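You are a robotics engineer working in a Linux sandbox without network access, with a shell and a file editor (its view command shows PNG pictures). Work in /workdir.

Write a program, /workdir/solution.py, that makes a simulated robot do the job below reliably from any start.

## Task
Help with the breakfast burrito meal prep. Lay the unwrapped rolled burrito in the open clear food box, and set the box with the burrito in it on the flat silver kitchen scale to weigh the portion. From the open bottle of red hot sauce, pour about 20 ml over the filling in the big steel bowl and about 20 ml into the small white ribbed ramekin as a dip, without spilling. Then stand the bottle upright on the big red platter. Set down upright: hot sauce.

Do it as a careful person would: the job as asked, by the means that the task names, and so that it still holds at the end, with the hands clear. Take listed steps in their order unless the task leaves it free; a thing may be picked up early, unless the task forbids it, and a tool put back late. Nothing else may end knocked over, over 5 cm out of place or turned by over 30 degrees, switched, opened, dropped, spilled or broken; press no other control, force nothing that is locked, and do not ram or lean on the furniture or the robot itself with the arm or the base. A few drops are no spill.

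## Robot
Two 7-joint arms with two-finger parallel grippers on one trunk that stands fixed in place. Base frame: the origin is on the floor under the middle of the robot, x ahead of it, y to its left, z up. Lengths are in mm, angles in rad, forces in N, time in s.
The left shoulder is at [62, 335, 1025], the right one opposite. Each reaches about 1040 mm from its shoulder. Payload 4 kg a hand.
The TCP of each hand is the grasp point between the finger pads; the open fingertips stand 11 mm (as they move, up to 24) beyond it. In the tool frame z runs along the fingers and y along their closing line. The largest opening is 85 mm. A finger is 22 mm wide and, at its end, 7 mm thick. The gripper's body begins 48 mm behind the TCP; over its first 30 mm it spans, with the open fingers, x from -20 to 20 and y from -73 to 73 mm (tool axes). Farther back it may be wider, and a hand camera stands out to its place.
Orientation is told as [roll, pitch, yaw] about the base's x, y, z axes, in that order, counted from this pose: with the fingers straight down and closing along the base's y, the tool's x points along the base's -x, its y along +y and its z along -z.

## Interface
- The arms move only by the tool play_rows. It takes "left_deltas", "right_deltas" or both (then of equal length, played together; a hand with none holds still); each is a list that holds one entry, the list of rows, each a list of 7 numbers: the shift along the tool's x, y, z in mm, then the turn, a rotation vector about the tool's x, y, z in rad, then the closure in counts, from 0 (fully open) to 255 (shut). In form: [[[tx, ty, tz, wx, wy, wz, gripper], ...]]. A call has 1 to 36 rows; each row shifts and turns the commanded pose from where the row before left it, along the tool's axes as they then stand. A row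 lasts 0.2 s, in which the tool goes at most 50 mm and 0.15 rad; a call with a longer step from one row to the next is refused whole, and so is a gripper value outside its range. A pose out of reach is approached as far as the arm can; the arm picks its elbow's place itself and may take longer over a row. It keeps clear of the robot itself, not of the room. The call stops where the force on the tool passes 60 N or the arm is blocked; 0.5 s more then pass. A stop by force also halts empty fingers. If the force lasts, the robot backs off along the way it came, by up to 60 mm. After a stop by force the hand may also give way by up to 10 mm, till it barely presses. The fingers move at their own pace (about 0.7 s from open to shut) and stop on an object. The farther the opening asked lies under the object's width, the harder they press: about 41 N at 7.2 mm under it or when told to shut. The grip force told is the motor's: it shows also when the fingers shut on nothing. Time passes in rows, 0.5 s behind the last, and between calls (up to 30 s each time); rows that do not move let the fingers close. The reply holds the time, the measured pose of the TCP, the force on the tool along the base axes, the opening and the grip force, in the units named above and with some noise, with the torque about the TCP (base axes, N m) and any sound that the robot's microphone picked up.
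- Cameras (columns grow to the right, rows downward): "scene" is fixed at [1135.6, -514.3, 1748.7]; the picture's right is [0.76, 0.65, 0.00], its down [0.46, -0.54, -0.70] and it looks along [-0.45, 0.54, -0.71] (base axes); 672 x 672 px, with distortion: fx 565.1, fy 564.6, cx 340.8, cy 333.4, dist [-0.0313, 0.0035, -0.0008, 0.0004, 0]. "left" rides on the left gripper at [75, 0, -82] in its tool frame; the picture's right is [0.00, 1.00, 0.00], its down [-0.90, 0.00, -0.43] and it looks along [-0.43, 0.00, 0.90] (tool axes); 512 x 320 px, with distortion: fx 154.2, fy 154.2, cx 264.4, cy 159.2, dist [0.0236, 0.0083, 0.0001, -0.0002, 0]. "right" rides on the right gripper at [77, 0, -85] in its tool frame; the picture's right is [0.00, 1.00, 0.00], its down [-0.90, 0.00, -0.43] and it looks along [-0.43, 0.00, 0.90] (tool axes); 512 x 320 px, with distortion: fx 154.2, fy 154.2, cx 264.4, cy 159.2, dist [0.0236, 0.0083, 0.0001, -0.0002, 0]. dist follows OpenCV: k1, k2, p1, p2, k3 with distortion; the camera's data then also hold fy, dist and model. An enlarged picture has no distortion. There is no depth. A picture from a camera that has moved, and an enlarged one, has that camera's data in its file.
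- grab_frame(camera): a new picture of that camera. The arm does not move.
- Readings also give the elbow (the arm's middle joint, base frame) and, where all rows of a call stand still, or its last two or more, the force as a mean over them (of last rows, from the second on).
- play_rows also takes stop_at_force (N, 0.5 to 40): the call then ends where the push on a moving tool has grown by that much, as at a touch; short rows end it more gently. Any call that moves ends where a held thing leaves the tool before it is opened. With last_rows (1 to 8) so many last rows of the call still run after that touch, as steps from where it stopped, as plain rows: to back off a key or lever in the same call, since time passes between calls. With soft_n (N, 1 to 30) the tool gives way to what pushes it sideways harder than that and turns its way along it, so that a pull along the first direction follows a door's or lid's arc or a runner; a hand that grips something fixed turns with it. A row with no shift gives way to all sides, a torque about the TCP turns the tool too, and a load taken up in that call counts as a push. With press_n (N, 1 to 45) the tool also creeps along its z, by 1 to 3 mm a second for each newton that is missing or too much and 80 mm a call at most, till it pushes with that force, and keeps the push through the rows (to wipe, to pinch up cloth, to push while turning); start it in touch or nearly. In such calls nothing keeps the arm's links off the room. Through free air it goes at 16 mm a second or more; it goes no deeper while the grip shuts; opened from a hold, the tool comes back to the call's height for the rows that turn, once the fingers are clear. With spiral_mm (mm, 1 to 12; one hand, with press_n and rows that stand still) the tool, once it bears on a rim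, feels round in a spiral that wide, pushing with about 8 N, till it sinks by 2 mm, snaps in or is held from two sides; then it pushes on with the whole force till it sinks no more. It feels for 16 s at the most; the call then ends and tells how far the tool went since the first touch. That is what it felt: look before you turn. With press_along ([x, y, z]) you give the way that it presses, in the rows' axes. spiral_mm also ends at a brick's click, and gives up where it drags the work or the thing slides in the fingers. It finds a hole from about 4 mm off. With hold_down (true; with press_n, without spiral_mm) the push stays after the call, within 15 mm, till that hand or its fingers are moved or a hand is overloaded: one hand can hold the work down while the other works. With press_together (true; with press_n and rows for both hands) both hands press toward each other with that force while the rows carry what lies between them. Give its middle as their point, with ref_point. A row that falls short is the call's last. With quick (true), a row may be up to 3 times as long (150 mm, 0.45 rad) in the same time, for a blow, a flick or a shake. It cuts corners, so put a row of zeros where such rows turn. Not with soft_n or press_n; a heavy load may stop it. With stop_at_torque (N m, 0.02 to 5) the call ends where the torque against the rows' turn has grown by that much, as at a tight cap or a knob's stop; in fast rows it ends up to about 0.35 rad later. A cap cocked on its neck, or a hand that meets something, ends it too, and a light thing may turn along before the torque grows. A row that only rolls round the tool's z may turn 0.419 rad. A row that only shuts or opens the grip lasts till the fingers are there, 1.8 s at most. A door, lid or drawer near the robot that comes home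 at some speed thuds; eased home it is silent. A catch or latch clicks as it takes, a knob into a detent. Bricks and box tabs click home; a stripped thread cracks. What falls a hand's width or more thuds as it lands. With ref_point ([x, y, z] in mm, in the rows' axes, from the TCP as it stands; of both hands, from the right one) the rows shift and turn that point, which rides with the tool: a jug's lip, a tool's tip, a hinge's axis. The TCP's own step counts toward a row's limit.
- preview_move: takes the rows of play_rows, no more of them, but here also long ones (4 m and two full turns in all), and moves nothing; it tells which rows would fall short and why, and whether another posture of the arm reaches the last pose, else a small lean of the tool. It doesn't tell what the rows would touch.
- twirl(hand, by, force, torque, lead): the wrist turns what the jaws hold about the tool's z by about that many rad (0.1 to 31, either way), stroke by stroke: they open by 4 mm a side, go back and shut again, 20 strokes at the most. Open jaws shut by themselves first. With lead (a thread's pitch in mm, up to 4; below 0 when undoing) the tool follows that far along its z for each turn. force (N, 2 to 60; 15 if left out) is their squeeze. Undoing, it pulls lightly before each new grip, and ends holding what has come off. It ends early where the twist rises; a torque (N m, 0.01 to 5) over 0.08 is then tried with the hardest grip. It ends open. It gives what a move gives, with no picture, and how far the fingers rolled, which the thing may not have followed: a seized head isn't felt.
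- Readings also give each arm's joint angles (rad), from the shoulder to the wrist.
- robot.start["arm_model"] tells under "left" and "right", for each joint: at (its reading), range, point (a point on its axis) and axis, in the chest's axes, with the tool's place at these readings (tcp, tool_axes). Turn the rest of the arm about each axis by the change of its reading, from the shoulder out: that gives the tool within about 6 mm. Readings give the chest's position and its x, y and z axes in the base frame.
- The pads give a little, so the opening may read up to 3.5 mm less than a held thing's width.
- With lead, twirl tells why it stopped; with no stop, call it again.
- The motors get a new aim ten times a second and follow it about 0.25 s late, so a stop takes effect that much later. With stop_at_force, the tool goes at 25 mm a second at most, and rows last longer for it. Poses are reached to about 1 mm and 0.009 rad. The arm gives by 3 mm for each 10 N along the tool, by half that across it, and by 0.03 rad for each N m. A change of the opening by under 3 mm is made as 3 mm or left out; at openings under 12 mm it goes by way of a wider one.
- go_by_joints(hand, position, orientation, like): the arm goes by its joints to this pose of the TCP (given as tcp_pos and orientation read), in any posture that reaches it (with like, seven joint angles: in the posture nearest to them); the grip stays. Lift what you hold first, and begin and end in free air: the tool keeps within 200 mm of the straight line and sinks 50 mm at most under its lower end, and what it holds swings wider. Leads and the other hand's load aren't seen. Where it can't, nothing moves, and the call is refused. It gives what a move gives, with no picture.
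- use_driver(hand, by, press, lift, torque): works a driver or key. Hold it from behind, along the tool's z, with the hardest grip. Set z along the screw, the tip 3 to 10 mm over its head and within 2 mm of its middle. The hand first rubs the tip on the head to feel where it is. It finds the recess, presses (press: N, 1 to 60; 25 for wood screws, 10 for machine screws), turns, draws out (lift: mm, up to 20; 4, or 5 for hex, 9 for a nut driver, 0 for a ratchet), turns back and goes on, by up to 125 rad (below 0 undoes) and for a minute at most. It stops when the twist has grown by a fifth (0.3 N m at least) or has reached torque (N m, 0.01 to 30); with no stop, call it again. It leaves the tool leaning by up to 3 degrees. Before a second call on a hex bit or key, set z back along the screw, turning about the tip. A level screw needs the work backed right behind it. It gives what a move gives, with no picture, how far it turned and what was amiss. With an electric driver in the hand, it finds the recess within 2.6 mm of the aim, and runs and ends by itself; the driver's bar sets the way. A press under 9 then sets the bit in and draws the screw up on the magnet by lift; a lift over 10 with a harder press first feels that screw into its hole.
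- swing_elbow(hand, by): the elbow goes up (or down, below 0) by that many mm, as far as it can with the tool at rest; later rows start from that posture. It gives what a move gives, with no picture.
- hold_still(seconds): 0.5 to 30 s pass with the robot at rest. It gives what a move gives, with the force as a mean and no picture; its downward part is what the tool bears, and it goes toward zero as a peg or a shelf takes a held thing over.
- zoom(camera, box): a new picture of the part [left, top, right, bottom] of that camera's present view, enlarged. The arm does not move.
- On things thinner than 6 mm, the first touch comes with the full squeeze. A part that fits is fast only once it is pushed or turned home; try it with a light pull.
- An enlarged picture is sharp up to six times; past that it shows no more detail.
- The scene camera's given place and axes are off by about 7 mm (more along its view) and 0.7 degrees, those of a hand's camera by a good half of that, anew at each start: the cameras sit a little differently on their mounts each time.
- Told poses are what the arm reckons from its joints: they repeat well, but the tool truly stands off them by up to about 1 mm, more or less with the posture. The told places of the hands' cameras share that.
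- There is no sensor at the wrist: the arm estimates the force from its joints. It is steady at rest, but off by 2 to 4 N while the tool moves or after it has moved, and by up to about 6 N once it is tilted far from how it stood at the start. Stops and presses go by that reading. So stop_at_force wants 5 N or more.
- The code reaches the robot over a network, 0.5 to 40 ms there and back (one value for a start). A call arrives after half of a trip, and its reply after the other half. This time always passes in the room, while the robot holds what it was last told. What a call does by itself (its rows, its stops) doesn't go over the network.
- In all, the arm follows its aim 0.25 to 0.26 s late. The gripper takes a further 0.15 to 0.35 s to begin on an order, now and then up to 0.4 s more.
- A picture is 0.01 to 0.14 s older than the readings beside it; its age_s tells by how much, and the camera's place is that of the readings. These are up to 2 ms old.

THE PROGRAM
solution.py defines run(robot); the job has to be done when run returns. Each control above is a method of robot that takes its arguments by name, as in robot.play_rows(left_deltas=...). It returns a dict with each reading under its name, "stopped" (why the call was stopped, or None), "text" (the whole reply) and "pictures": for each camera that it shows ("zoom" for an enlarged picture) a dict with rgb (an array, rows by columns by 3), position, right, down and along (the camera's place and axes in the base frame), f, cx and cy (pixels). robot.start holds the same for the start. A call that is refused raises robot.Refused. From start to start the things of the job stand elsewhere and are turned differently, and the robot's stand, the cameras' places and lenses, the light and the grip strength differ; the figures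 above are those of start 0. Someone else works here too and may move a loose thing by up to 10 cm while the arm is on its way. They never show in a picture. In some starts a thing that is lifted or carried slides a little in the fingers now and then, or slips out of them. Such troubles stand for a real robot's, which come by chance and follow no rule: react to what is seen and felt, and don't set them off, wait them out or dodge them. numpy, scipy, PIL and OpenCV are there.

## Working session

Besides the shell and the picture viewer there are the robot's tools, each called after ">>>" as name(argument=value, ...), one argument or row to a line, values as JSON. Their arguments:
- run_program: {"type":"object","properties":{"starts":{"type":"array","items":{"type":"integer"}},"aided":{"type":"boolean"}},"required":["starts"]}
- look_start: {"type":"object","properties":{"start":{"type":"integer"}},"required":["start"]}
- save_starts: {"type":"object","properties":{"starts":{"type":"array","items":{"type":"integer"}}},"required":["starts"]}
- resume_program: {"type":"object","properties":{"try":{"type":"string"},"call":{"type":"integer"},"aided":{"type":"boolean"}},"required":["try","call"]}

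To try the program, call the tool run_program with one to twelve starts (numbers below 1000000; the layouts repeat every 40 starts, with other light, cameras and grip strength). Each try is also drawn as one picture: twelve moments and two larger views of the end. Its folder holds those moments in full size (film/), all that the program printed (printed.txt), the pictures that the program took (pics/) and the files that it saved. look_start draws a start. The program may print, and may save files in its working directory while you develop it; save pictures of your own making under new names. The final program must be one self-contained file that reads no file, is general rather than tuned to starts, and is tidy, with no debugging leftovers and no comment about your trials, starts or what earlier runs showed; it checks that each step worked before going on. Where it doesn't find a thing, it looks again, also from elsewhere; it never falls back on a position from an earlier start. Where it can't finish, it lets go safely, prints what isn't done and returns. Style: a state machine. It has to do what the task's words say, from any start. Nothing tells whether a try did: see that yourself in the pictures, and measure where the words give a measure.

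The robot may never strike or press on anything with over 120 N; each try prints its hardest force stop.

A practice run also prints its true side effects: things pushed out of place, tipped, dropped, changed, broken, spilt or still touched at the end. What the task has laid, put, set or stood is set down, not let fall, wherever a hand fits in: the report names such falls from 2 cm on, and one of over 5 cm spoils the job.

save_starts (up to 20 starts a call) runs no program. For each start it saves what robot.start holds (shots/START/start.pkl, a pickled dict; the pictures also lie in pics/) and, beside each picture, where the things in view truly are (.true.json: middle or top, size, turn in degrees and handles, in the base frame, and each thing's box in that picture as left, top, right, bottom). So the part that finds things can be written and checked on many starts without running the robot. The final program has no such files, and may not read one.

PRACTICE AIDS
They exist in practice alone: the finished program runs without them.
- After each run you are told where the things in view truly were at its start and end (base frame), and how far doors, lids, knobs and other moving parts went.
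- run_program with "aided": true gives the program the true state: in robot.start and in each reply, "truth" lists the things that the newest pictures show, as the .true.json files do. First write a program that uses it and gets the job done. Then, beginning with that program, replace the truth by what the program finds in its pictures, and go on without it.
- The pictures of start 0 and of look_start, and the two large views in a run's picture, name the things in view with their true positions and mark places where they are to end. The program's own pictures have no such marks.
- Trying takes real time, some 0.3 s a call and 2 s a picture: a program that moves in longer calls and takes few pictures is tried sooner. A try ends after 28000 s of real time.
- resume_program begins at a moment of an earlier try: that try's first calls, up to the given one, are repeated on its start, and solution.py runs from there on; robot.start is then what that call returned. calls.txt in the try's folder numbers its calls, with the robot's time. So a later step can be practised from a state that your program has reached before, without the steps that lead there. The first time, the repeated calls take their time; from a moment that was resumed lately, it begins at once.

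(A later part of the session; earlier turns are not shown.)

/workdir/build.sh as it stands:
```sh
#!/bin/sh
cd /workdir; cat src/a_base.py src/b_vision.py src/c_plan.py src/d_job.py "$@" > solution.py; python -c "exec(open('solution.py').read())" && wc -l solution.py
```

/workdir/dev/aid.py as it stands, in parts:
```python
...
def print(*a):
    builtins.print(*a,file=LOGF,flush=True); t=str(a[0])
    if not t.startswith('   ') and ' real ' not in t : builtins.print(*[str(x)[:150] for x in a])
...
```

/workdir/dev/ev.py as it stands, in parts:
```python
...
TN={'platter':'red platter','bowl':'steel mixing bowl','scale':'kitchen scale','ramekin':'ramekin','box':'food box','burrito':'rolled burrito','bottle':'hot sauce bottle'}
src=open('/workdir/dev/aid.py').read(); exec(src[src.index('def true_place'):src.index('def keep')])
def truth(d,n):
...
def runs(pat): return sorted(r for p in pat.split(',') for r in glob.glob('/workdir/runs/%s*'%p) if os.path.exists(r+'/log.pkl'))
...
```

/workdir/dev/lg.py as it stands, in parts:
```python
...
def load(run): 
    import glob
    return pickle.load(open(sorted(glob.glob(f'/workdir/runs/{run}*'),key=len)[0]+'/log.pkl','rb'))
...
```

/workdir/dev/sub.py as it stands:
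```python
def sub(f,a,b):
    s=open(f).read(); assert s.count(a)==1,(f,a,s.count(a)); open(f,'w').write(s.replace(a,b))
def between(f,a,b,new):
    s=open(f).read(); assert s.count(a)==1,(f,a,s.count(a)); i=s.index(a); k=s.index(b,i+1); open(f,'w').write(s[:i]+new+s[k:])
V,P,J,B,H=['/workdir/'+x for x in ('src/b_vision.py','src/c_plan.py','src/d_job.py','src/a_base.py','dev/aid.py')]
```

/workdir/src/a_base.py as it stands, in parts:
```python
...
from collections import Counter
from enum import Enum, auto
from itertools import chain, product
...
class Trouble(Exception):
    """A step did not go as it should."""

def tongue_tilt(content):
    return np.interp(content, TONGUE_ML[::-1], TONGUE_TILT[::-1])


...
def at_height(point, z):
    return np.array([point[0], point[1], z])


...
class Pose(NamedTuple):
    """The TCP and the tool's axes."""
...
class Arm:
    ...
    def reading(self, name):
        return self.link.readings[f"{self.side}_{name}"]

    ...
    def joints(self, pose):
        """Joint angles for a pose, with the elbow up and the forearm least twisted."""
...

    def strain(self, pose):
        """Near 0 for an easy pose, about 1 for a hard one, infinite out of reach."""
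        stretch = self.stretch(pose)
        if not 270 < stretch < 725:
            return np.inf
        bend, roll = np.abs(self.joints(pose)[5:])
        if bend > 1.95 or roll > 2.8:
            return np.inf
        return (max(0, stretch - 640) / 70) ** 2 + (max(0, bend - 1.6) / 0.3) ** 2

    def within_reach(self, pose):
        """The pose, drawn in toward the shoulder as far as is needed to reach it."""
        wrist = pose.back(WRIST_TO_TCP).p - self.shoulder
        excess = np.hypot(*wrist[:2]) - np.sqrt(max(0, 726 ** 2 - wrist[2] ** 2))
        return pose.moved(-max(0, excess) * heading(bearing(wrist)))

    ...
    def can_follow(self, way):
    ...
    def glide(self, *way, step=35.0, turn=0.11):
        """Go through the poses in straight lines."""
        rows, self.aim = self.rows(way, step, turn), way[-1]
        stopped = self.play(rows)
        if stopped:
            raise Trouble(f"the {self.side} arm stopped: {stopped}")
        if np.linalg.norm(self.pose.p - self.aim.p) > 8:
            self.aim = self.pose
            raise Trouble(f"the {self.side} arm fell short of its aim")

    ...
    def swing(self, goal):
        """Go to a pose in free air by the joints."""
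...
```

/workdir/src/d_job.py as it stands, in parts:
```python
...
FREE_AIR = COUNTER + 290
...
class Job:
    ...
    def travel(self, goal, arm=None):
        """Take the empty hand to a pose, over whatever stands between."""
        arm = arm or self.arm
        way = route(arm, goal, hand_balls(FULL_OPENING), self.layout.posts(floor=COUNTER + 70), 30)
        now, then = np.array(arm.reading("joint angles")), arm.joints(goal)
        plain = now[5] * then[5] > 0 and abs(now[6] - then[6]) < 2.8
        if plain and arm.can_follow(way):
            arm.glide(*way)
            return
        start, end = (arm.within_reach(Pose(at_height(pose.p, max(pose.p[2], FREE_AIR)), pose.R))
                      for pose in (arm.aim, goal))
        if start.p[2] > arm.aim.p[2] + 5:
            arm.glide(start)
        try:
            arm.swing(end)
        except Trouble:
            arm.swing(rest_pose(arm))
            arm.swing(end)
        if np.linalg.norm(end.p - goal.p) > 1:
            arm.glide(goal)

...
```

>>> run_program(
  starts=[14,15,20,21,22,23,24,25,26,27,28,29],
  aided=true,
)

```text
start 14: the program ran to its end; ended at 330 s after 198 calls; force stops 0; side effects: none; picture: runs/022_start14/film.png
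truly, at the start (base frame, mm): rolled burrito middle [561.0, 451.0, 932.0]; food box top [481.0, 821.0, 914.0], turned -67.0 degrees; food box middle [481.0, 821.0, 940.0], turned -67.0 degrees; kitchen scale pan top [310.0, 536.0, 928.0], turned -45.0 degrees; hot sauce bottle middle [766.0, 132.0, 1001.0], turned 23.0 degrees; steel mixing bowl middle [891.0, 458.0, 963.0], turned -135.0 degrees; ramekin middle [700.0, 762.0, 933.0], turned 122.0 degrees; red platter top [554.0, 315.0, 914.0], turned -135.0 degrees; kitchen scale tare button middle [275.0, 424.0, 929.0], slid to -0.0 (shut 0.0, open 2.0); kitchen scale middle [297.0, 523.0, 919.0], turned -45.0 degrees; red platter middle [539.0, 329.0, 922.0], turned -135.0 degrees; lid middle [693.0, 85.0, 919.0], turned -135.0 degrees
truly, at the end (base frame, mm): rolled burrito middle [309.0, 543.0, 947.0]; food box top [309.0, 534.0, 932.0], turned -134.0 degrees; food box middle [309.0, 534.0, 958.0], turned -134.0 degrees; kitchen scale pan top [310.0, 536.0, 928.0], turned -45.0 degrees; hot sauce bottle middle [540.0, 325.0, 1005.0], turned 88.0 degrees; steel mixing bowl middle [891.0, 458.0, 963.0], turned -135.0 degrees; ramekin middle [700.0, 762.0, 933.0], turned 122.0 degrees; red platter top [554.0, 315.0, 914.0], turned -135.0 degrees; kitchen scale middle [297.0, 523.0, 919.0], turned -45.0 degrees; kitchen scale tare button middle [275.0, 424.0, 929.0], slid to -0.0 (shut 0.0, open 2.0)
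truly, parts that move: kitchen scale tare button slides from 0 (shut) to 2 (open) mm: -0 at the start, -0 to -0 on the way, -0 at the end
GAUGE bowl 81.4 aside -75 left
GAUGE ramekin 59.1 aside -75 left
The job is done.

start 15: the program ran to its end; ended at 326 s after 188 calls; force stops 0; side effects: none; picture: runs/022_start15/film.png
truly, at the start (base frame, mm): rolled burrito middle [716.0, 172.0, 932.0]; food box top [882.0, 530.0, 914.0], turned -48.0 degrees; food box middle [882.0, 530.0, 940.0], turned -48.0 degrees; kitchen scale pan top [598.0, 410.0, 928.0], turned -90.0 degrees; hot sauce bottle middle [717.0, -212.0, 1001.0], turned -85.0 degrees; steel mixing bowl middle [954.0, -57.0, 963.0], turned 180.0 degrees; ramekin middle [873.0, 377.0, 933.0], turned 92.0 degrees; red platter top [614.0, 81.0, 914.0], turned 180.0 degrees; kitchen scale tare button middle [494.0, 355.0, 929.0], slid to -0.0 (shut 0.0, open 2.0); lid middle [550.0, -180.0, 919.0], turned 180.0 degrees; red platter middle [614.0, 101.0, 922.0], turned 180.0 degrees
truly, at the end (base frame, mm): rolled burrito middle [599.0, 416.0, 947.0]; food box top [597.0, 409.0, 932.0], turned 0.0 degrees; food box middle [597.0, 409.0, 958.0], turned 0.0 degrees; kitchen scale pan top [598.0, 410.0, 928.0], turned -90.0 degrees; hot sauce bottle middle [612.0, 106.0, 1005.0], turned -77.0 degrees; steel mixing bowl middle [954.0, -57.0, 963.0], turned 180.0 degrees; ramekin middle [873.0, 377.0, 933.0], turned 92.0 degrees; red platter top [614.0, 81.0, 914.0], turned 180.0 degrees
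truly, parts that move: kitchen scale tare button slides from 0 (shut) to 2 (open) mm: -0 at the start, -0 to -0 on the way, -0 at the end; island right drawer slides from 0 (shut) to 360 (open) mm: 0 at the start, 0 to 0 on the way, 0 at the end
GAUGE bowl 60.0 aside -75 left
GAUGE ramekin 35.9 aside -75 left
The job is done.

start 20: the program ran to its end; ended at 434 s after 247 calls; force stops 0; side effects: none; picture: runs/022_start20/film.png
truly, at the start (base frame, mm): rolled burrito middle [716.0, 22.0, 932.0]; food box top [947.0, 372.0, 914.0], turned 136.0 degrees; food box middle [947.0, 372.0, 940.0], turned 136.0 degrees; kitchen scale pan top [598.0, 260.0, 928.0], turned -90.0 degrees; hot sauce bottle middle [628.0, -323.0, 1001.0], turned 177.0 degrees; steel mixing bowl middle [954.0, -207.0, 963.0], turned 180.0 degrees; ramekin middle [916.0, 120.0, 933.0], turned -94.0 degrees; red platter top [614.0, -69.0, 914.0], turned 180.0 degrees; kitchen scale tare button middle [494.0, 205.0, 929.0], slid to -0.0 (shut 0.0, open 2.0); kitchen scale middle [580.0, 260.0, 919.0], turned -90.0 degrees; lid middle [550.0, -330.0, 919.0], turned 180.0 degrees; red platter middle [614.0, -49.0, 922.0], turned 180.0 degrees
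truly, at the end (base frame, mm): rolled burrito middle [604.0, 266.0, 947.0]; food box top [599.0, 261.0, 932.0], turned -180.0 degrees; food box middle [599.0, 261.0, 958.0], turned -180.0 degrees; kitchen scale pan top [598.0, 260.0, 928.0], turned -90.0 degrees; hot sauce bottle middle [615.0, -52.0, 1005.0], turned -170.0 degrees; steel mixing bowl middle [954.0, -207.0, 963.0], turned 180.0 degrees; ramekin middle [916.0, 120.0, 933.0], turned -94.0 degrees; red platter top [614.0, -69.0, 914.0], turned 180.0 degrees
truly, parts that move: kitchen scale tare button slides from 0 (shut) to 2 (open) mm: -0 at the start, -0 to -0 on the way, -0 at the end; island right drawer slides from 0 (shut) to 360 (open) mm: 0 at the start, 0 to 0 on the way, 0 at the end; island middle top drawer slides from 0 (shut) to 360 (open) mm: 0 at the start, 0 to 0 on the way, 0 at the end
GAUGE bowl 72.5 aside -75 left
POUR: the bottle has slid in the fingers
GAUGE ramekin 50.4 aside -75 left
STAND_BOTTLE: the bottle has slid in the fingers
The job is done.

start 21: the program ran to its end; ended at 324 s after 197 calls; force stops 0; side effects: none; picture: runs/022_start21/film.png
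truly, at the start (base frame, mm): rolled burrito middle [716.0, 122.0, 932.0]; food box top [826.0, 532.0, 914.0], turned 131.0 degrees; food box middle [826.0, 532.0, 940.0], turned 131.0 degrees; kitchen scale pan top [598.0, 360.0, 928.0], turned -90.0 degrees; hot sauce bottle middle [654.0, -211.0, 1001.0], turned 124.0 degrees; steel mixing bowl middle [954.0, -107.0, 963.0], turned 180.0 degrees; ramekin middle [919.0, 231.0, 933.0], turned -126.0 degrees; red platter top [614.0, 31.0, 914.0], turned 180.0 degrees; kitchen scale tare button middle [494.0, 305.0, 929.0], slid to -0.0 (shut 0.0, open 2.0); lid middle [550.0, -230.0, 919.0], turned 180.0 degrees; red platter middle [614.0, 51.0, 922.0], turned 180.0 degrees; kitchen scale middle [580.0, 360.0, 919.0], turned -90.0 degrees
truly, at the end (base frame, mm): rolled burrito middle [601.0, 367.0, 947.0]; food box top [597.0, 361.0, 932.0], turned -179.0 degrees; food box middle [597.0, 361.0, 958.0], turned -179.0 degrees; kitchen scale pan top [598.0, 360.0, 928.0], turned -90.0 degrees; hot sauce bottle middle [614.0, 49.0, 1005.0], turned 149.0 degrees; steel mixing bowl middle [954.0, -107.0, 963.0], turned 180.0 degrees; ramekin middle [919.0, 231.0, 933.0], turned -126.0 degrees; red platter top [614.0, 31.0, 914.0], turned 180.0 degrees
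truly, parts that move: kitchen scale tare button slides from 0 (shut) to 2 (open) mm: -0 at the start, -0 to -0 on the way, -0 at the end; island right drawer slides from 0 (shut) to 360 (open) mm: 0 at the start, 0 to 0 on the way, 0 at the end
GAUGE bowl 68.0 aside -75 left
GAUGE ramekin 45.3 aside -75 left
The job is done.

start 22: the program ran to its end; ended at 379 s after 219 calls; force stops 0; side effects: none; picture: runs/022_start22/film.png
truly, at the start (base frame, mm): rolled burrito middle [716.0, 22.0, 932.0]; food box top [940.0, 364.0, 914.0], turned -107.0 degrees; food box middle [940.0, 364.0, 940.0], turned -107.0 degrees; kitchen scale pan top [598.0, 260.0, 928.0], turned -90.0 degrees; hot sauce bottle middle [608.0, -367.0, 1001.0], turned -16.0 degrees; steel mixing bowl middle [954.0, -207.0, 963.0], turned 180.0 degrees; ramekin middle [939.0, 139.0, 933.0], turned -151.0 degrees; red platter top [614.0, -69.0, 914.0], turned 180.0 degrees; kitchen scale tare button middle [494.0, 205.0, 929.0], slid to -0.0 (shut 0.0, open 2.0); kitchen scale middle [580.0, 260.0, 919.0], turned -90.0 degrees; red platter middle [614.0, -49.0, 922.0], turned 180.0 degrees; lid middle [550.0, -330.0, 919.0], turned 180.0 degrees
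truly, at the end (base frame, mm): rolled burrito middle [601.0, 266.0, 947.0]; food box top [597.0, 259.0, 932.0], turned 0.0 degrees; food box middle [597.0, 259.0, 958.0], turned 0.0 degrees; kitchen scale pan top [598.0, 260.0, 928.0], turned -90.0 degrees; hot sauce bottle middle [620.0, -55.0, 1005.0], turned 10.0 degrees; steel mixing bowl middle [954.0, -207.0, 963.0], turned 180.0 degrees; ramekin middle [939.0, 139.0, 933.0], turned -151.0 degrees; red platter top [614.0, -69.0, 914.0], turned 180.0 degrees
truly, parts that move: kitchen scale tare button slides from 0 (shut) to 2 (open) mm: -0 at the start, -0 to -0 on the way, -0 at the end; island right drawer slides from 0 (shut) to 360 (open) mm: 0 at the start, 0 to 0 on the way, 0 at the end
GAUGE bowl 67.0 aside -75 left
POUR: the bottle has slid in the fingers
GAUGE ramekin 44.7 aside -75 left
The job is done.

start 23: the program ran to its end; ended at 286 s after 147 calls; force stops 0; side effects: none; picture: runs/022_start23/film.png
truly, at the start (base frame, mm): rolled burrito middle [716.0, 122.0, 932.0]; food box top [951.0, 298.0, 914.0], turned 46.0 degrees; food box middle [951.0, 298.0, 940.0], turned 46.0 degrees; kitchen scale pan top [598.0, 360.0, 928.0], turned -90.0 degrees; hot sauce bottle middle [620.0, -244.0, 1001.0], turned 127.0 degrees; steel mixing bowl middle [954.0, -107.0, 963.0], turned 180.0 degrees; ramekin middle [880.0, 150.0, 933.0], turned 180.0 degrees; red platter top [614.0, 31.0, 914.0], turned 180.0 degrees; kitchen scale tare button middle [494.0, 305.0, 929.0], slid to -0.0 (shut 0.0, open 2.0); lid middle [550.0, -230.0, 919.0], turned 180.0 degrees; kitchen scale middle [580.0, 360.0, 919.0], turned -90.0 degrees; red platter middle [614.0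, 51.0, 922.0], turned 180.0 degrees
truly, at the end (base frame, mm): rolled burrito middle [717.0, 127.0, 933.0]; food box top [585.0, 44.0, 918.0], turned 54.0 degrees; food box middle [585.0, 44.0, 944.0], turned 54.0 degrees; kitchen scale pan top [598.0, 360.0, 928.0], turned -90.0 degrees; hot sauce bottle middle [620.0, -244.0, 1001.0], turned 127.0 degrees; steel mixing bowl middle [954.0, -107.0, 963.0], turned 180.0 degrees; ramekin middle [880.0, 150.0, 933.0], turned 180.0 degrees; red platter top [614.0, 31.0, 914.0], turned 180.0 degrees; red platter middle [614.0, 51.0, 922.0], turned 180.0 degrees; kitchen scale tare button middle [494.0, 305.0, 929.0], slid to -0.0 (shut 0.0, open 2.0); kitchen scale middle [580.0, 360.0, 919.0], turned -90.0 degrees; serving spoon middle [915.0, -124.0, 1002.0], turned 24.0 degrees
truly, parts that move: kitchen scale tare button slides from 0 (shut) to 2 (open) mm: -0 at the start, -0 to -0 on the way, -0 at the end; island right drawer slides from 0 (shut) to 360 (open) mm: 0 at the start, 0 to 0 on the way, 0 at the end
LAY_BURRITO: the left arm fell short of its aim
LAY_BURRITO: the left arm fell short of its aim
LAY_BURRITO: the left arm fell short of its aim
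LAY_BURRITO: the left arm fell short of its aim
LAY_BURRITO: the left arm fell short of its aim
FINISH: the left arm fell short of its aim
Not done: lay the burrito in the box; set the box on the scale; pour sauce over the filling; pour sauce into the ramekin; stand the bottle on the plat

start 24: the program ran to its end; ended at 331 s after 195 calls; force stops 0; side effects: none; picture: runs/022_start24/film.png
truly, at the start (base frame, mm): rolled burrito middle [716.0, 172.0, 932.0]; food box top [922.0, 477.0, 914.0], turned -100.0 degrees; food box middle [922.0, 477.0, 940.0], turned -100.0 degrees; kitchen scale pan top [598.0, 410.0, 928.0], turned -90.0 degrees; hot sauce bottle middle [694.0, -178.0, 1001.0], turned 122.0 degrees; steel mixing bowl middle [954.0, -57.0, 963.0], turned 180.0 degrees; ramekin middle [892.0, 180.0, 933.0], turned -20.0 degrees; red platter top [614.0, 81.0, 914.0], turned 180.0 degrees; lid middle [550.0, -180.0, 919.0], turned 180.0 degrees; kitchen scale tare button middle [494.0, 355.0, 929.0], slid to -0.0 (shut 0.0, open 2.0); red platter middle [614.0, 101.0, 922.0], turned 180.0 degrees
truly, at the end (base frame, mm): rolled burrito middle [598.0, 418.0, 947.0]; food box top [595.0, 412.0, 932.0], turned 0.0 degrees; food box middle [595.0, 412.0, 958.0], turned 0.0 degrees; kitchen scale pan top [598.0, 410.0, 928.0], turned -90.0 degrees; hot sauce bottle middle [616.0, 102.0, 1005.0], turned 160.0 degrees; steel mixing bowl middle [954.0, -57.0, 963.0], turned 180.0 degrees; ramekin middle [892.0, 180.0, 933.0], turned -20.0 degrees; red platter top [614.0, 81.0, 914.0], turned 180.0 degrees
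truly, parts that move: kitchen scale tare button slides from 0 (shut) to 2 (open) mm: -0 at the start, -0 to -0 on the way, -0 at the end; island right drawer slides from 0 (shut) to 360 (open) mm: 0 at the start, 0 to 0 on the way, 0 at the end
TAKE_BOX: the left arm fell short of its aim
GAUGE bowl 76.5 aside -75 left
GAUGE ramekin 53.9 aside -75 left
The job is done.

start 25: the program ran to its end; ended at 321 s after 199 calls; force stops 0; side effects: none; picture: runs/022_start25/film.png
truly, at the start (base frame, mm): rolled burrito middle [716.0, 122.0, 932.0]; food box top [841.0, 350.0, 914.0], turned 170.0 degrees; food box middle [841.0, 350.0, 940.0], turned 170.0 degrees; kitchen scale pan top [598.0, 360.0, 928.0], turned -90.0 degrees; hot sauce bottle middle [718.0, -264.0, 1001.0], turned -117.0 degrees; steel mixing bowl middle [954.0, -107.0, 963.0], turned 180.0 degrees; ramekin middle [889.0, 122.0, 933.0], turned 79.0 degrees; red platter top [614.0, 31.0, 914.0], turned 180.0 degrees; kitchen scale tare button middle [494.0, 305.0, 929.0], slid to -0.0 (shut 0.0, open 2.0); lid middle [550.0, -230.0, 919.0], turned 180.0 degrees; red platter middle [614.0, 51.0, 922.0], turned 180.0 degrees; kitchen scale middle [580.0, 360.0, 919.0], turned -90.0 degrees
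truly, at the end (base frame, mm): rolled burrito middle [600.0, 364.0, 947.0]; food box top [597.0, 360.0, 932.0], turned -180.0 degrees; food box middle [597.0, 360.0, 958.0], turned -180.0 degrees; kitchen scale pan top [598.0, 360.0, 928.0], turned -90.0 degrees; hot sauce bottle middle [617.0, 50.0, 1005.0], turned -82.0 degrees; steel mixing bowl middle [954.0, -107.0, 963.0], turned 180.0 degrees; ramekin middle [889.0, 122.0, 933.0], turned 79.0 degrees; red platter top [614.0, 31.0, 914.0], turned 180.0 degrees
truly, parts that move: kitchen scale tare button slides from 0 (shut) to 2 (open) mm: -0 at the start, -0 to -0 on the way, -0 at the end; island right drawer slides from 0 (shut) to 360 (open) mm: 0 at the start, 0 to 0 on the way, 0 at the end
GAUGE bowl 81.8 aside -75 left
GAUGE ramekin 56.7 aside -75 left
The job is done.

start 26: the program ran to its end; ended at 313 s after 189 calls; force stops 0; side effects: none; picture: runs/022_start26/film.png
truly, at the start (base frame, mm): rolled burrito middle [716.0, 172.0, 932.0]; food box top [770.0, 588.0, 914.0], turned -166.0 degrees; food box middle [770.0, 588.0, 940.0], turned -166.0 degrees; kitchen scale pan top [598.0, 410.0, 928.0], turned -90.0 degrees; hot sauce bottle middle [665.0, -200.0, 1001.0], turned -45.0 degrees; steel mixing bowl middle [954.0, -57.0, 963.0], turned 180.0 degrees; ramekin middle [861.0, 399.0, 933.0], turned -97.0 degrees; red platter top [614.0, 81.0, 914.0], turned 180.0 degrees; kitchen scale tare button middle [494.0, 355.0, 929.0], slid to -0.0 (shut 0.0, open 2.0); lid middle [550.0, -180.0, 919.0], turned 180.0 degrees; kitchen scale middle [580.0, 410.0, 919.0], turned -90.0 degrees; red platter middle [614.0, 101.0, 922.0], turned 180.0 degrees
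truly, at the end (base frame, mm): rolled burrito middle [605.0, 415.0, 947.0]; food box top [596.0, 408.0, 932.0], turned -180.0 degrees; food box middle [596.0, 408.0, 958.0], turned -180.0 degrees; kitchen scale pan top [598.0, 410.0, 928.0], turned -90.0 degrees; hot sauce bottle middle [614.0, 100.0, 1005.0], turned -6.0 degrees; steel mixing bowl middle [954.0, -57.0, 963.0], turned -180.0 degrees; ramekin middle [861.0, 399.0, 933.0], turned -97.0 degrees; red platter top [614.0, 81.0, 914.0], turned 180.0 degrees
truly, parts that move: kitchen scale tare button slides from 0 (shut) to 2 (open) mm: -0 at the start, -0 to -0 on the way, -0 at the end
GAUGE bowl 68.3 aside 75 left
GAUGE ramekin 45.2 aside -75 left
The job is done.

start 27: the program ran to its end; ended at 327 s after 193 calls; force stops 0; side effects: none; picture: runs/022_start27/film.png
truly, at the start (base frame, mm): rolled burrito middle [716.0, 172.0, 932.0]; food box top [794.0, 571.0, 914.0], turned 111.0 degrees; food box middle [794.0, 571.0, 940.0], turned 111.0 degrees; kitchen scale pan top [598.0, 410.0, 928.0], turned -90.0 degrees; hot sauce bottle middle [498.0, -142.0, 1001.0], turned 3.0 degrees; steel mixing bowl middle [954.0, -57.0, 963.0], turned 180.0 degrees; ramekin middle [932.0, 281.0, 933.0], turned 108.0 degrees; red platter top [614.0, 81.0, 914.0], turned 180.0 degrees; kitchen scale tare button middle [494.0, 355.0, 929.0], slid to -0.0 (shut 0.0, open 2.0); lid middle [550.0, -180.0, 919.0], turned 180.0 degrees; kitchen scale middle [580.0, 410.0, 919.0], turned -90.0 degrees; red platter middle [614.0, 101.0, 922.0], turned 180.0 degrees
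truly, at the end (base frame, mm): rolled burrito middle [601.0, 414.0, 947.0]; food box top [596.0, 408.0, 932.0], turned 179.0 degrees; food box middle [596.0, 408.0, 958.0], turned 179.0 degrees; kitchen scale pan top [598.0, 410.0, 928.0], turned -90.0 degrees; hot sauce bottle middle [615.0, 101.0, 1005.0], turned 42.0 degrees; steel mixing bowl middle [954.0, -57.0, 963.0], turned 180.0 degrees; ramekin middle [932.0, 281.0, 933.0], turned 108.0 degrees; red platter top [614.0, 81.0, 914.0], turned 180.0 degrees
truly, parts that move: kitchen scale tare button slides from 0 (shut) to 2 (open) mm: -0 at the start, -0 to -0 on the way, -0 at the end; island right drawer slides from 0 (shut) to 360 (open) mm: 0 at the start, 0 to 0 on the way, 0 at the end
GAUGE bowl 66.2 aside -75 left
GAUGE ramekin None aside -75 left
The job is done.

start 28: the program ran to its end; ended at 316 s after 196 calls; force stops 0; side effects: none; picture: runs/022_start28/film.png
truly, at the start (base frame, mm): rolled burrito middle [716.0, 72.0, 932.0]; food box top [912.0, 303.0, 914.0], turned -146.0 degrees; food box middle [912.0, 303.0, 940.0], turned -146.0 degrees; kitchen scale pan top [598.0, 310.0, 928.0], turned -90.0 degrees; hot sauce bottle middle [659.0, -286.0, 1001.0], turned -122.0 degrees; steel mixing bowl middle [954.0, -157.0, 963.0], turned 180.0 degrees; ramekin middle [891.0, 130.0, 933.0], turned -92.0 degrees; red platter top [614.0, -19.0, 914.0], turned 180.0 degrees; kitchen scale tare button middle [494.0, 255.0, 929.0], slid to -0.0 (shut 0.0, open 2.0); lid middle [550.0, -280.0, 919.0], turned 180.0 degrees; kitchen scale middle [580.0, 310.0, 919.0], turned -90.0 degrees; red platter middle [614.0, 1.0, 922.0], turned 180.0 degrees
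truly, at the end (base frame, mm): rolled burrito middle [607.0, 312.0, 947.0]; food box top [600.0, 307.0, 932.0], turned -180.0 degrees; food box middle [600.0, 307.0, 958.0], turned -180.0 degrees; kitchen scale pan top [598.0, 310.0, 928.0], turned -90.0 degrees; hot sauce bottle middle [616.0, -2.0, 1005.0], turned -107.0 degrees; steel mixing bowl middle [954.0, -157.0, 963.0], turned 180.0 degrees; ramekin middle [891.0, 130.0, 933.0], turned -92.0 degrees; red platter top [614.0, -19.0, 914.0], turned 180.0 degrees
truly, parts that move: kitchen scale tare button slides from 0 (shut) to 2 (open) mm: -0 at the start, -0 to -0 on the way, -0 at the end
GAUGE bowl 80.2 aside -75 left
GAUGE ramekin 54.7 aside -75 left
The job is done.

start 29: the program ran to its end; ended at 314 s after 190 calls; force stops 0; side effects: none; picture: runs/022_start29/film.png
truly, at the start (base frame, mm): rolled burrito middle [716.0, 122.0, 932.0]; food box top [865.0, 475.0, 914.0], turned -176.0 degrees; food box middle [865.0, 475.0, 940.0], turned -176.0 degrees; kitchen scale pan top [598.0, 360.0, 928.0], turned -90.0 degrees; hot sauce bottle middle [613.0, -195.0, 1001.0], turned -81.0 degrees; steel mixing bowl middle [954.0, -107.0, 963.0], turned 180.0 degrees; ramekin middle [917.0, 241.0, 933.0], turned -103.0 degrees; red platter top [614.0, 31.0, 914.0], turned 180.0 degrees; kitchen scale tare button middle [494.0, 305.0, 929.0], slid to -0.0 (shut 0.0, open 2.0); lid middle [550.0, -230.0, 919.0], turned 180.0 degrees; red platter middle [614.0, 51.0, 922.0], turned 180.0 degrees; kitchen scale middle [580.0, 360.0, 919.0], turned -90.0 degrees
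truly, at the end (base frame, mm): rolled burrito middle [603.0, 366.0, 947.0]; food box top [596.0, 358.0, 932.0], turned 180.0 degrees; food box middle [596.0, 358.0, 958.0], turned 180.0 degrees; kitchen scale pan top [598.0, 360.0, 928.0], turned -90.0 degrees; hot sauce bottle middle [617.0, 49.0, 1005.0], turned -61.0 degrees; steel mixing bowl middle [954.0, -107.0, 963.0], turned 180.0 degrees; ramekin middle [917.0, 241.0, 933.0], turned -103.0 degrees; red platter top [614.0, 31.0, 914.0], turned 180.0 degrees
truly, parts that move: kitchen scale tare button slides from 0 (shut) to 2 (open) mm: -0 at the start, -0 to -0 on the way, -0 at the end
GAUGE bowl 73.0 aside -75 left
GAUGE ramekin None aside -75 left
The job is done.
```

```bash
cd /workdir; grep -v lead runs/022_start23/log.txt | sed -n '1,45p' | cut -c1-170; echo; grep -B7 -A3 "fell short" runs/022_start24/log.txt | cut -c1-170; sed -n '28,48p' runs/022_start23/calls.txt | cut -c1-200
```

```text
SURVEY t0.0 real 6 left [0.49, -0.01, 0.01, 1.3, 0.0, 1.85, 2.66]
   joints t13.0 left [ 289.4  657.7 1230. ]
   joints t21.0 right [ 532.8 -233.9 1290.1]
TAKE_BOX t28.8 real 450 left [-0.52, -0.05, -0.46, 1.24, -0.06, 1.43, 0.05]
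   sight t61.9 burrito True score 0.81 err [-3.  4.  0.] 1.6
   sight t64.8 platter True score 0.93 err [5. 0. 0.] 0.0
   sight t68.3 box True score 0.55 err [2. 3. 0.] -2.0
   sight t72.1 box True score 0.62 err [ 2. -1.  0.] 0.0
STAGE_BOX t80.5 real 528 left [-0.33, 1.11, -0.87, 0.76, 0.28, 0.76, 0.81]
   stop t90.0 stopped in row 8 (left hand): the force on the tool changed by as much as was asked; the commanded pose now lies on the row's line, as far along as the tool
   sight t93.4 box True score 0.85 err [ 2.  -0.8  0. ] 1.0
TAKE_BURRITO t93.4 real 557 left [1.67, 0.21, 1.01, 2.11, 0.53, 0.13, -0.67]
   sight t96.2 box True score 0.85 err [3.  0.2 0. ] 1.0
   sight t98.8 burrito True score 0.80 err [-4.  5.  0.] 1.6
   sight t102.3 burrito True score 0.84 err [0. 3. 0.] 2.6
LAY_BURRITO t111.7 real 607 left [2.92, -1.02, 1.94, 0.97, 0.84, 1.31, 0.22]
   sight t116.2 box True score 0.69 err [-2.  -1.8  0. ] 2.0
LAY_BURRITO: the left arm fell short of its aim
RECOVER t118.4 real 634 left [3.06, -1.08, 1.69, 0.74, 0.82, 1.78, 1.34]
TAKE_BURRITO t129.6 real 673 left [2.88, -0.96, 1.89, 0.97, 0.83, 1.37, 0.23]
   sight t133.0 box True score 0.85 err [ 2.  -0.8  0. ] 1.0
   sight t135.4 burrito True score 0.78 err [-3.  5.  0.] 2.3
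   sight t139.2 burrito True score 0.82 err [-3.  7.  0.] 1.3
LAY_BURRITO t148.8 real 723 left [2.9, -1.01, 1.93, 0.99, 0.85, 1.31, 0.21]
   sight t153.3 box True score 0.66 err [-2.  -1.8  0. ] 2.0
LAY_BURRITO: the left arm fell short of its aim
RECOVER t155.6 real 749 left [3.06, -1.07, 1.69, 0.74, 0.82, 1.79, 1.34]
TAKE_BURRITO t167.3 real 789 left [2.85, -0.96, 1.88, 1.01, 0.83, 1.36, 0.22]
   sight t171.4 box True score 0.84 err [ 2.  -0.8  0. ] 1.0
   sight t174.4 burrito True score 0.79 err [-4.  5.  0.] 0.5
   sight t178.5 burrito True score 0.81 err [-4.  8.  0.] 2.5
LAY_BURRITO t188.7 real 837 left [2.91, -1.0, 1.95, 1.0, 0.84, 1.29, 0.19]
   sight t193.2 box True score 0.65 err [-1.   0.2  0. ] 3.0
LAY_BURRITO: the left arm fell short of its aim
RECOVER t195.5 real 861 left [3.07, -1.07, 1.7, 0.73, 0.82, 1.78, 1.34]
TAKE_BURRITO t207.0 real 898 left [2.85, -0.94, 1.9, 1.02, 0.82, 1.34, 0.18]
   sight t210.3 box True score 0.84 err [ 2.  -0.8  0. ] 1.0
   sight t212.6 burrito True score 0.79 err [-4.  4.  0.] 1.1
   sight t216.8 burrito True score 0.81 err [-4.  8.  0.] 2.1
LAY_BURRITO t225.8 real 938 left [2.9, -1.0, 1.95, 1.02, 0.84, 1.27, 0.16]
   sight t230.9 box True score 0.63 err [-2.  -0.8  0. ] 3.0
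LAY_BURRITO: the left arm fell short of its aim
RECOVER t232.7 real 959 left [3.07, -1.08, 1.7, 0.69, 0.82, 1.82, 1.42]
TAKE_BURRITO t244.3 real 989 left [2.85, -0.93, 1.91, 1.03, 0.82, 1.33, 0.17]
   sight t247.6 box True score 0.84 err [ 2.  -0.8  0. ] 1.0

   sight t97.9 burrito True score 0.79 err [-1.  4.  0.] 1.6
   sight t101.9 burrito True score 0.86 err [0. 2. 0.] 0.6
LAY_BURRITO t111.0 real 614 left [2.8, -1.08, 1.74, 1.0, 1.0, 1.39, 0.26]
   sight t115.7 box True score 0.62 err [-3.9 -2.8  0. ] 3.0
   sight t129.5 box True score 0.76 err [ 0.1 -1.8  0. ] 0.0
   sight t129.5 burrito True score 0.72 err [ 3.1  1.2 -1. ] -0.3
TAKE_BOX t129.5 real 679 left [3.04, -1.06, 1.52, 0.71, 0.92, 1.96, 1.41]
TAKE_BOX: the left arm fell short of its aim
RECOVER t132.6 real 683 left [3.06, -0.92, 1.6, 0.6, 0.79, 2.05, 1.44]
TAKE_BOX t132.6 real 683 left [3.06, -0.92, 1.6, 0.6, 0.79, 2.05, 1.44]
   sight t138.2 scale True score 0.89 err [1. 0. 0.] 0.0
28 78.8 s play_rows
29 80.5 s play_rows
30 86.3 s play_rows
31 87.8 s play_rows
32 90.0 s play_rows
33 91.3 s play_rows
34 93.4 s play_rows
35 93.4 s zoom
36 94.1 s preview_move
37 96.2 s play_rows
38 96.2 s zoom
39 97.0 s preview_move
40 98.8 s play_rows
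41 98.8 s zoom
42 99.3 s preview_move
43 102.3 s play_rows
44 102.3 s zoom
45 104.6 s play_rows
46 107.3 s play_rows
47 108.4 s play_rows
48 110.0 s play_rows
```

View /workdir/runs/022_start23/film.png

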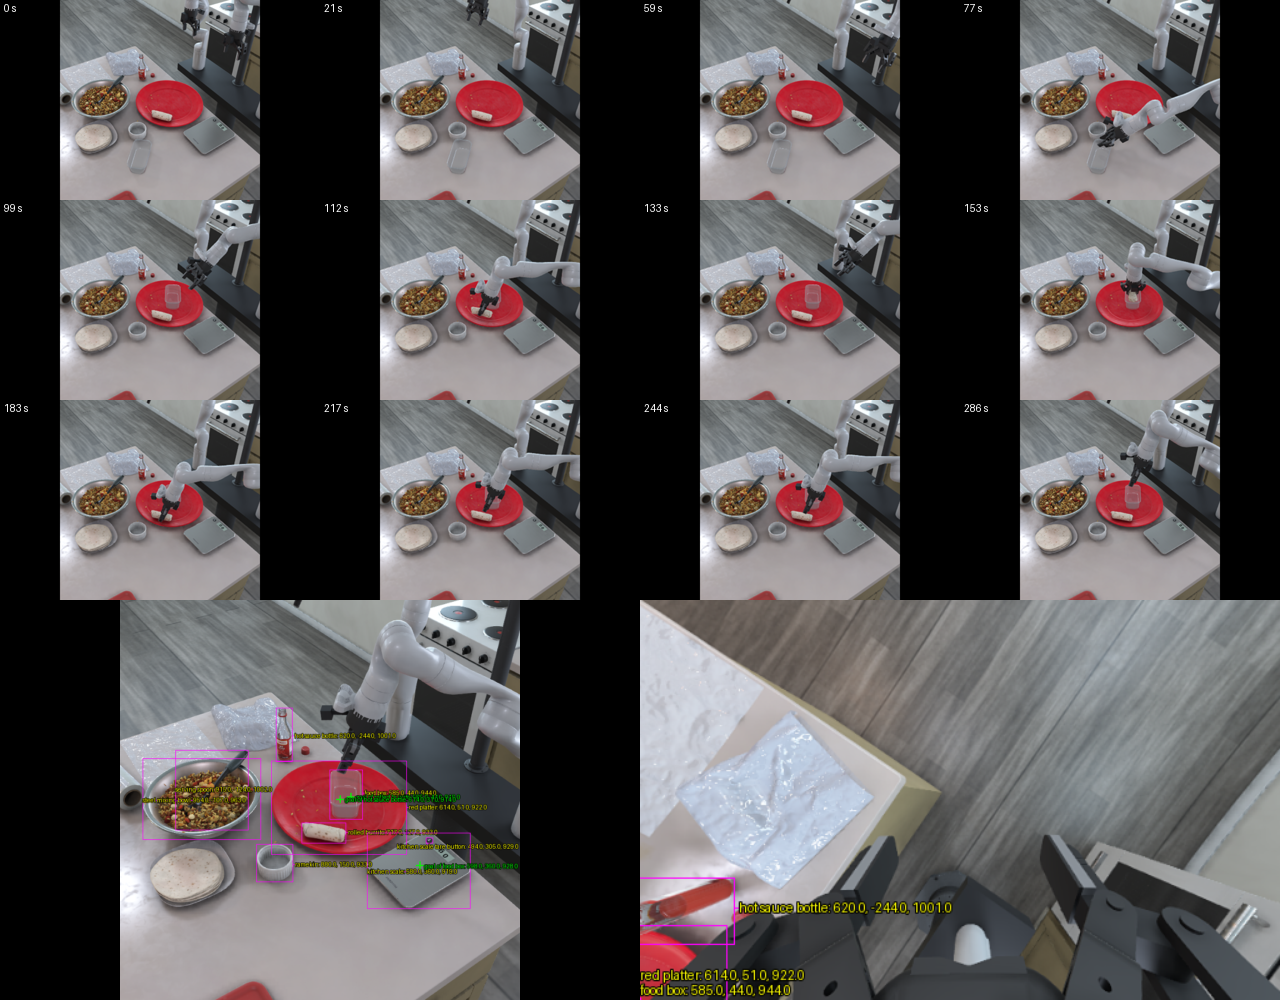

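```bash
cd /workdir; python - <<'E'
import pickle
s=pickle.load(open('shots/0/start.pkl','rb')); print([j['range'] for j in s['arm_model']['left']['joints']] if 'joints' in s['arm_model']['left'] else s['arm_model']['left'])
E
cat > tmp/ed4.py <<'E'
import sys; sys.path.insert(0,'/workdir/dev')
from sub import *
sub(B,'''def tongue_tilt(''','''class FellShort(Trouble):
    """An arm did not get as far as it was told to."""


def tongue_tilt(''')
sub(B,'''raise Trouble(f"the {self.side} arm fell short''','''raise FellShort(f"the {self.side} arm fell short''')
sub(B,"from enum import","from contextlib import suppress\nfrom enum import")
sub(B,'''    def strain(self, pose):''','''    def wound_up(self):
        """Whether the shoulder has turned so far from its plain posture that its range may run out."""
        return abs(self.reading("joint angles")[0] - self.joints(self.aim)[0]) > 1.6

    def strain(self, pose):''')
between(J,"        plain = now[5] * then[5]","        try:\n            arm.swing(end)",'''        plain = now[5] * then[5] > 0 and abs(now[6] - then[6]) < 2.8 and not arm.wound_up()
        if plain and arm.can_follow(way):
            with suppress(FellShort):
                arm.glide(*way)
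                if not arm.wound_up():
                    return
        start, end = (arm.within_reach(Pose(at_height(pose.p, max(pose.p[2], FREE_AIR)), pose.R))
                      for pose in (arm.aim, goal))
        if start.p[2] > arm.aim.p[2] + 5:
            with suppress(FellShort):
                arm.glide(start)
''')
E
python tmp/ed4.py; ./build.sh dev/aid.py; cat > dev/mv.py <<'E'
from ev import *
# jumps of true places while not in the hand, low sight scores, lead margins, hold residuals
for r in runs(sys.argv[1]):
    L=[d for d in pickle.load(open(r+'/log.pkl','rb')) if 'truth' in d]; last={}; o=[]
    for d in L:
        for k,t in d['truth'].items():
            if 'centre' not in t: continue
            c=np.array(t['centre'])
            if k not in last: last[k]=c
            elif last[k] is not None and np.linalg.norm(c-last[k])>12:
                if abs(c[2]-last[k][2])<2 and np.linalg.norm(c-last[k])<115: o.append('%s moved %s t%.0f'%(k,c-last[k],d['read']['time']))
                last[k]=None
    print(os.path.basename(r),o)
E
cd dev; python mv.py 021,022; cd ..; cat > dev/st.sh <<'E'
#!/bin/bash
# summary of scores in runs matching $1
cd /workdir/runs
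for n in platter bowl scale ramekin burrito bottle box; do echo "$n low: $(grep -h "sight.* $n " $1*/log.txt | awk '{print $6 ($4=="False"?"F":"")}' | sort -n | head -8 | tr '\n' ' ') | lead ratio: $(grep -h "lead $n" $1*/log.txt | awk '{split($3,a,"/"); printf "%.1f\n", a[1]/(a[2]+0.005)}' | sort -n | head -4 | tr '\n' ' ')"; done
echo held: $(grep -h "held " $1*/log.txt | grep for | awk '{printf "%.2f ", $2-$4}')
E
chmod +x dev/st.sh; dev/st.sh 022
```

```text
{'at': [0.34418, 0.09669, -0.2536, 1.19031, 0.02635, 1.8572, 2.55342], 'range': [[-3.05433, 3.05433], [-2.19911, 2.19911], [-3.05433, 3.05433], [0.03491, 2.53073], [-3.05433, 3.05433], [-2.04204, 2.04204], [-3.05433, 3.05433]], 'point': [[60.0, 330.0, -128.4], [61.8, 335.1, 0.0], [83.1, 334.2, 209.4], [98.6, 322.1, 418.9], [261.2, 205.7, 478.1], [345.6, 149.0, 508.0], [345.6, 149.0, 340.6]], 'axis': [[0.0, 0.0, -1.0], [0.3375, 0.9413, 0.0], [0.0909, -0.0326, 0.9953], [0.5617, 0.827, -0.0242], [0.7973, -0.5333, 0.2828], [0.5557, 0.8314, 0.0011], [0.0009, 0.0007, -1.0]], 'slides': [False, False, False, False, False, False, False], 'tcp': [345.8, 149.1, 198.5], 'tool_axes': [[-1.0, 0.0011, -0.0009], [0.0011, 1.0, 0.0007], [0.0009, 0.0007, -1.0]]}
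1626 solution.py
021_start10 []
021_start11 []
021_start14 []
021_start17 []
021_start18 []
021_start19 []
022_start14 []
022_start15 []
022_start20 []
022_start21 []
022_start22 []
022_start23 []
022_start24 []
022_start25 []
022_start26 []
022_start27 []
022_start28 []
022_start29 []
platter low: 0.91 0.92 0.93 0.93 0.93 0.93 0.93 0.93  | lead ratio: 1.5 1.5 1.5 1.5 
bowl low: 0.56 0.56 0.57 0.58 0.58 0.58 0.58 0.58  | lead ratio: 1.0 2.6 2.6 3.0 
scale low: 0.52 0.52 0.54 0.57 0.59 0.59 0.59 0.60  | lead ratio: 5.7 5.9 5.9 6.3 
ramekin low: 0.88 0.89 0.90 0.90 0.90 0.90 0.90 0.90  | lead ratio: 5.1 5.5 5.7 5.8 
burrito low: 0.69 0.71 0.72 0.72 0.72 0.73 0.73 0.73  | lead ratio: 1.8 1.9 2.3 2.4 
bottle low: 0.07 0.08 0.08 0.09 0.10 0.10 0.10 0.10  | lead ratio: 1.1 1.9 6.2 7.2 
box low: 0.47 0.47 0.47 0.48 0.51 0.52 0.53 0.53  | lead ratio: 2.2 2.3 2.3 2.7 
held: -0.06 0.00 0.05 0.07 0.26 0.03 0.18 -0.01 0.19 0.13 0.27 -0.15 -0.01 -0.18 -0.16 0.11 -0.03 0.12 0.35 0.13 0.39 -0.17
```

```bash
cd /workdir/runs; grep -E "lead (bowl|bottle)" 022*/log.txt | cut -c1-90; for f in 022*/log.txt; do awk -v f=$f '/^[A-Z_]+ t/{st=$1} /sight/{ if (($3=="box"&&$6<0.53)||($3=="scale"&&$6<0.6)||($3=="bottle"&&$6<0.1)) print f,st,$0}' $f; done | cut -c1-130
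```

```text
022_start14/log.txt:   lead bowl 1.36/0.39 [-3. 14.  0.] 113.0
022_start14/log.txt:   lead bottle 0.13/0.01 [-6. 12.  0.] 0
022_start15/log.txt:   lead bowl 0.76/0.73 [2. 1. 0.] 158.0
022_start15/log.txt:   lead bottle 0.09/0.08 [-1.  0.  0.] 0
022_start20/log.txt:   lead bowl 1.64/0.30 [-2. -5.  0.] 158.0
022_start20/log.txt:   lead bottle 0.26/0.01 [ 4. -1.  0.] 0
022_start21/log.txt:   lead bowl 1.59/0.31 [2. 7. 0.] 158.0
022_start21/log.txt:   lead bottle 0.33/0.02 [ 2. -1.  0.] 0
022_start22/log.txt:   lead bowl 1.56/0.26 [-6.  7.  0.] 158.0
022_start22/log.txt:   lead bottle 0.29/0.02 [-4. -1.  0.] 0
022_start23/log.txt:   lead bowl 1.78/0.35 [-2.  7.  0.] 158.0
022_start23/log.txt:   lead bottle 0.20/0.01 [28.  8.  0.] 0
022_start24/log.txt:   lead bowl 1.46/0.35 [6. 5. 0.] 158.0
022_start24/log.txt:   lead bottle 0.26/0.01 [ 2. 30.  0.] 0
022_start25/log.txt:   lead bowl 1.41/0.54 [2. 3. 0.] 158.0
022_start25/log.txt:   lead bottle 0.14/0.07 [2. 0. 0.] 0
022_start26/log.txt:   lead bowl 1.55/0.60 [ 2. -3.  0.] 158.0
022_start26/log.txt:   lead bottle 0.21/0.02 [-5. -4.  0.] 0
022_start27/log.txt:   lead bowl 1.75/0.57 [-6. -3.  0.] 158.0
022_start27/log.txt:   lead bottle 0.34/0.05 [-2.  2.  0.] 0
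022_start28/log.txt:   lead bowl 1.71/0.39 [ 6. -7.  0.] 158.0
022_start28/log.txt:   lead bottle 0.21/0.02 [ 5. -2.  0.] 0
022_start29/log.txt:   lead bowl 1.66/0.32 [-14.  -5.   0.] 158.0
022_start29/log.txt:   lead bottle 0.18/0.02 [-9. -1.  0.] 0
022_start15/log.txt WEIGH_BOX    sight t161.1 scale True score 0.59 err [-1. -3.  0.] 1.0
022_start20/log.txt WEIGH_BOX    sight t160.2 scale True score 0.59 err [-1. -2.  0.] 0.0
022_start22/log.txt TAKE_BOX    sight t70.3 box True score 0.47 err [ 3. -3.  0.] 0.0
022_start22/log.txt WEIGH_BOX    sight t160.3 scale True score 0.52 err [ 2. -3.  0.] 0.0
022_start22/log.txt TAKE_BOTTLE    sight t179.2 bottle True score 0.08 err [-1. -2.  0.] 0.0
022_start22/log.txt TAKE_BOTTLE    sight t287.4 bottle True score 0.08 err [-1. -2.  0.] 0.0
022_start22/log.txt TAKE_BOTTLE    sight t294.6 bottle True score 0.09 err [-1. -2.  0.] 0.0
022_start22/log.txt TAKE_BOTTLE    sight t297.0 bottle True score 0.07 err [ 1. -2.  0.] 0.0
022_start24/log.txt TAKE_BOX    sight t70.6 box True score 0.47 err [4. 1. 0.] -1.0
022_start24/log.txt WEIGH_BOX    sight t164.9 scale True score 0.52 err [2. 0. 0.] 1.0
022_start25/log.txt WEIGH_BOX    sight t154.8 scale True score 0.59 err [ 0. -1.  0.] 0.0
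022_start27/log.txt TAKE_BOX    sight t73.7 box True score 0.48 err [3. 0. 0.] 0.0
022_start27/log.txt LAY_BURRITO    sight t118.4 box True score 0.51 err [ 3.1 -2.4  0. ] -5.0
022_start27/log.txt WEIGH_BOX    sight t162.3 scale True score 0.54 err [ 1. -3.  0.] 1.0
022_start28/log.txt TAKE_BOX    sight t67.7 box True score 0.52 err [ 1. -2.  0.] 0.0
022_start28/log.txt WEIGH_BOX    sight t153.9 scale True score 0.57 err [2. 1. 0.] -1.0
022_start29/log.txt TAKE_BOX    sight t70.7 box True score 0.47 err [1. 0. 0.] 1.0
```

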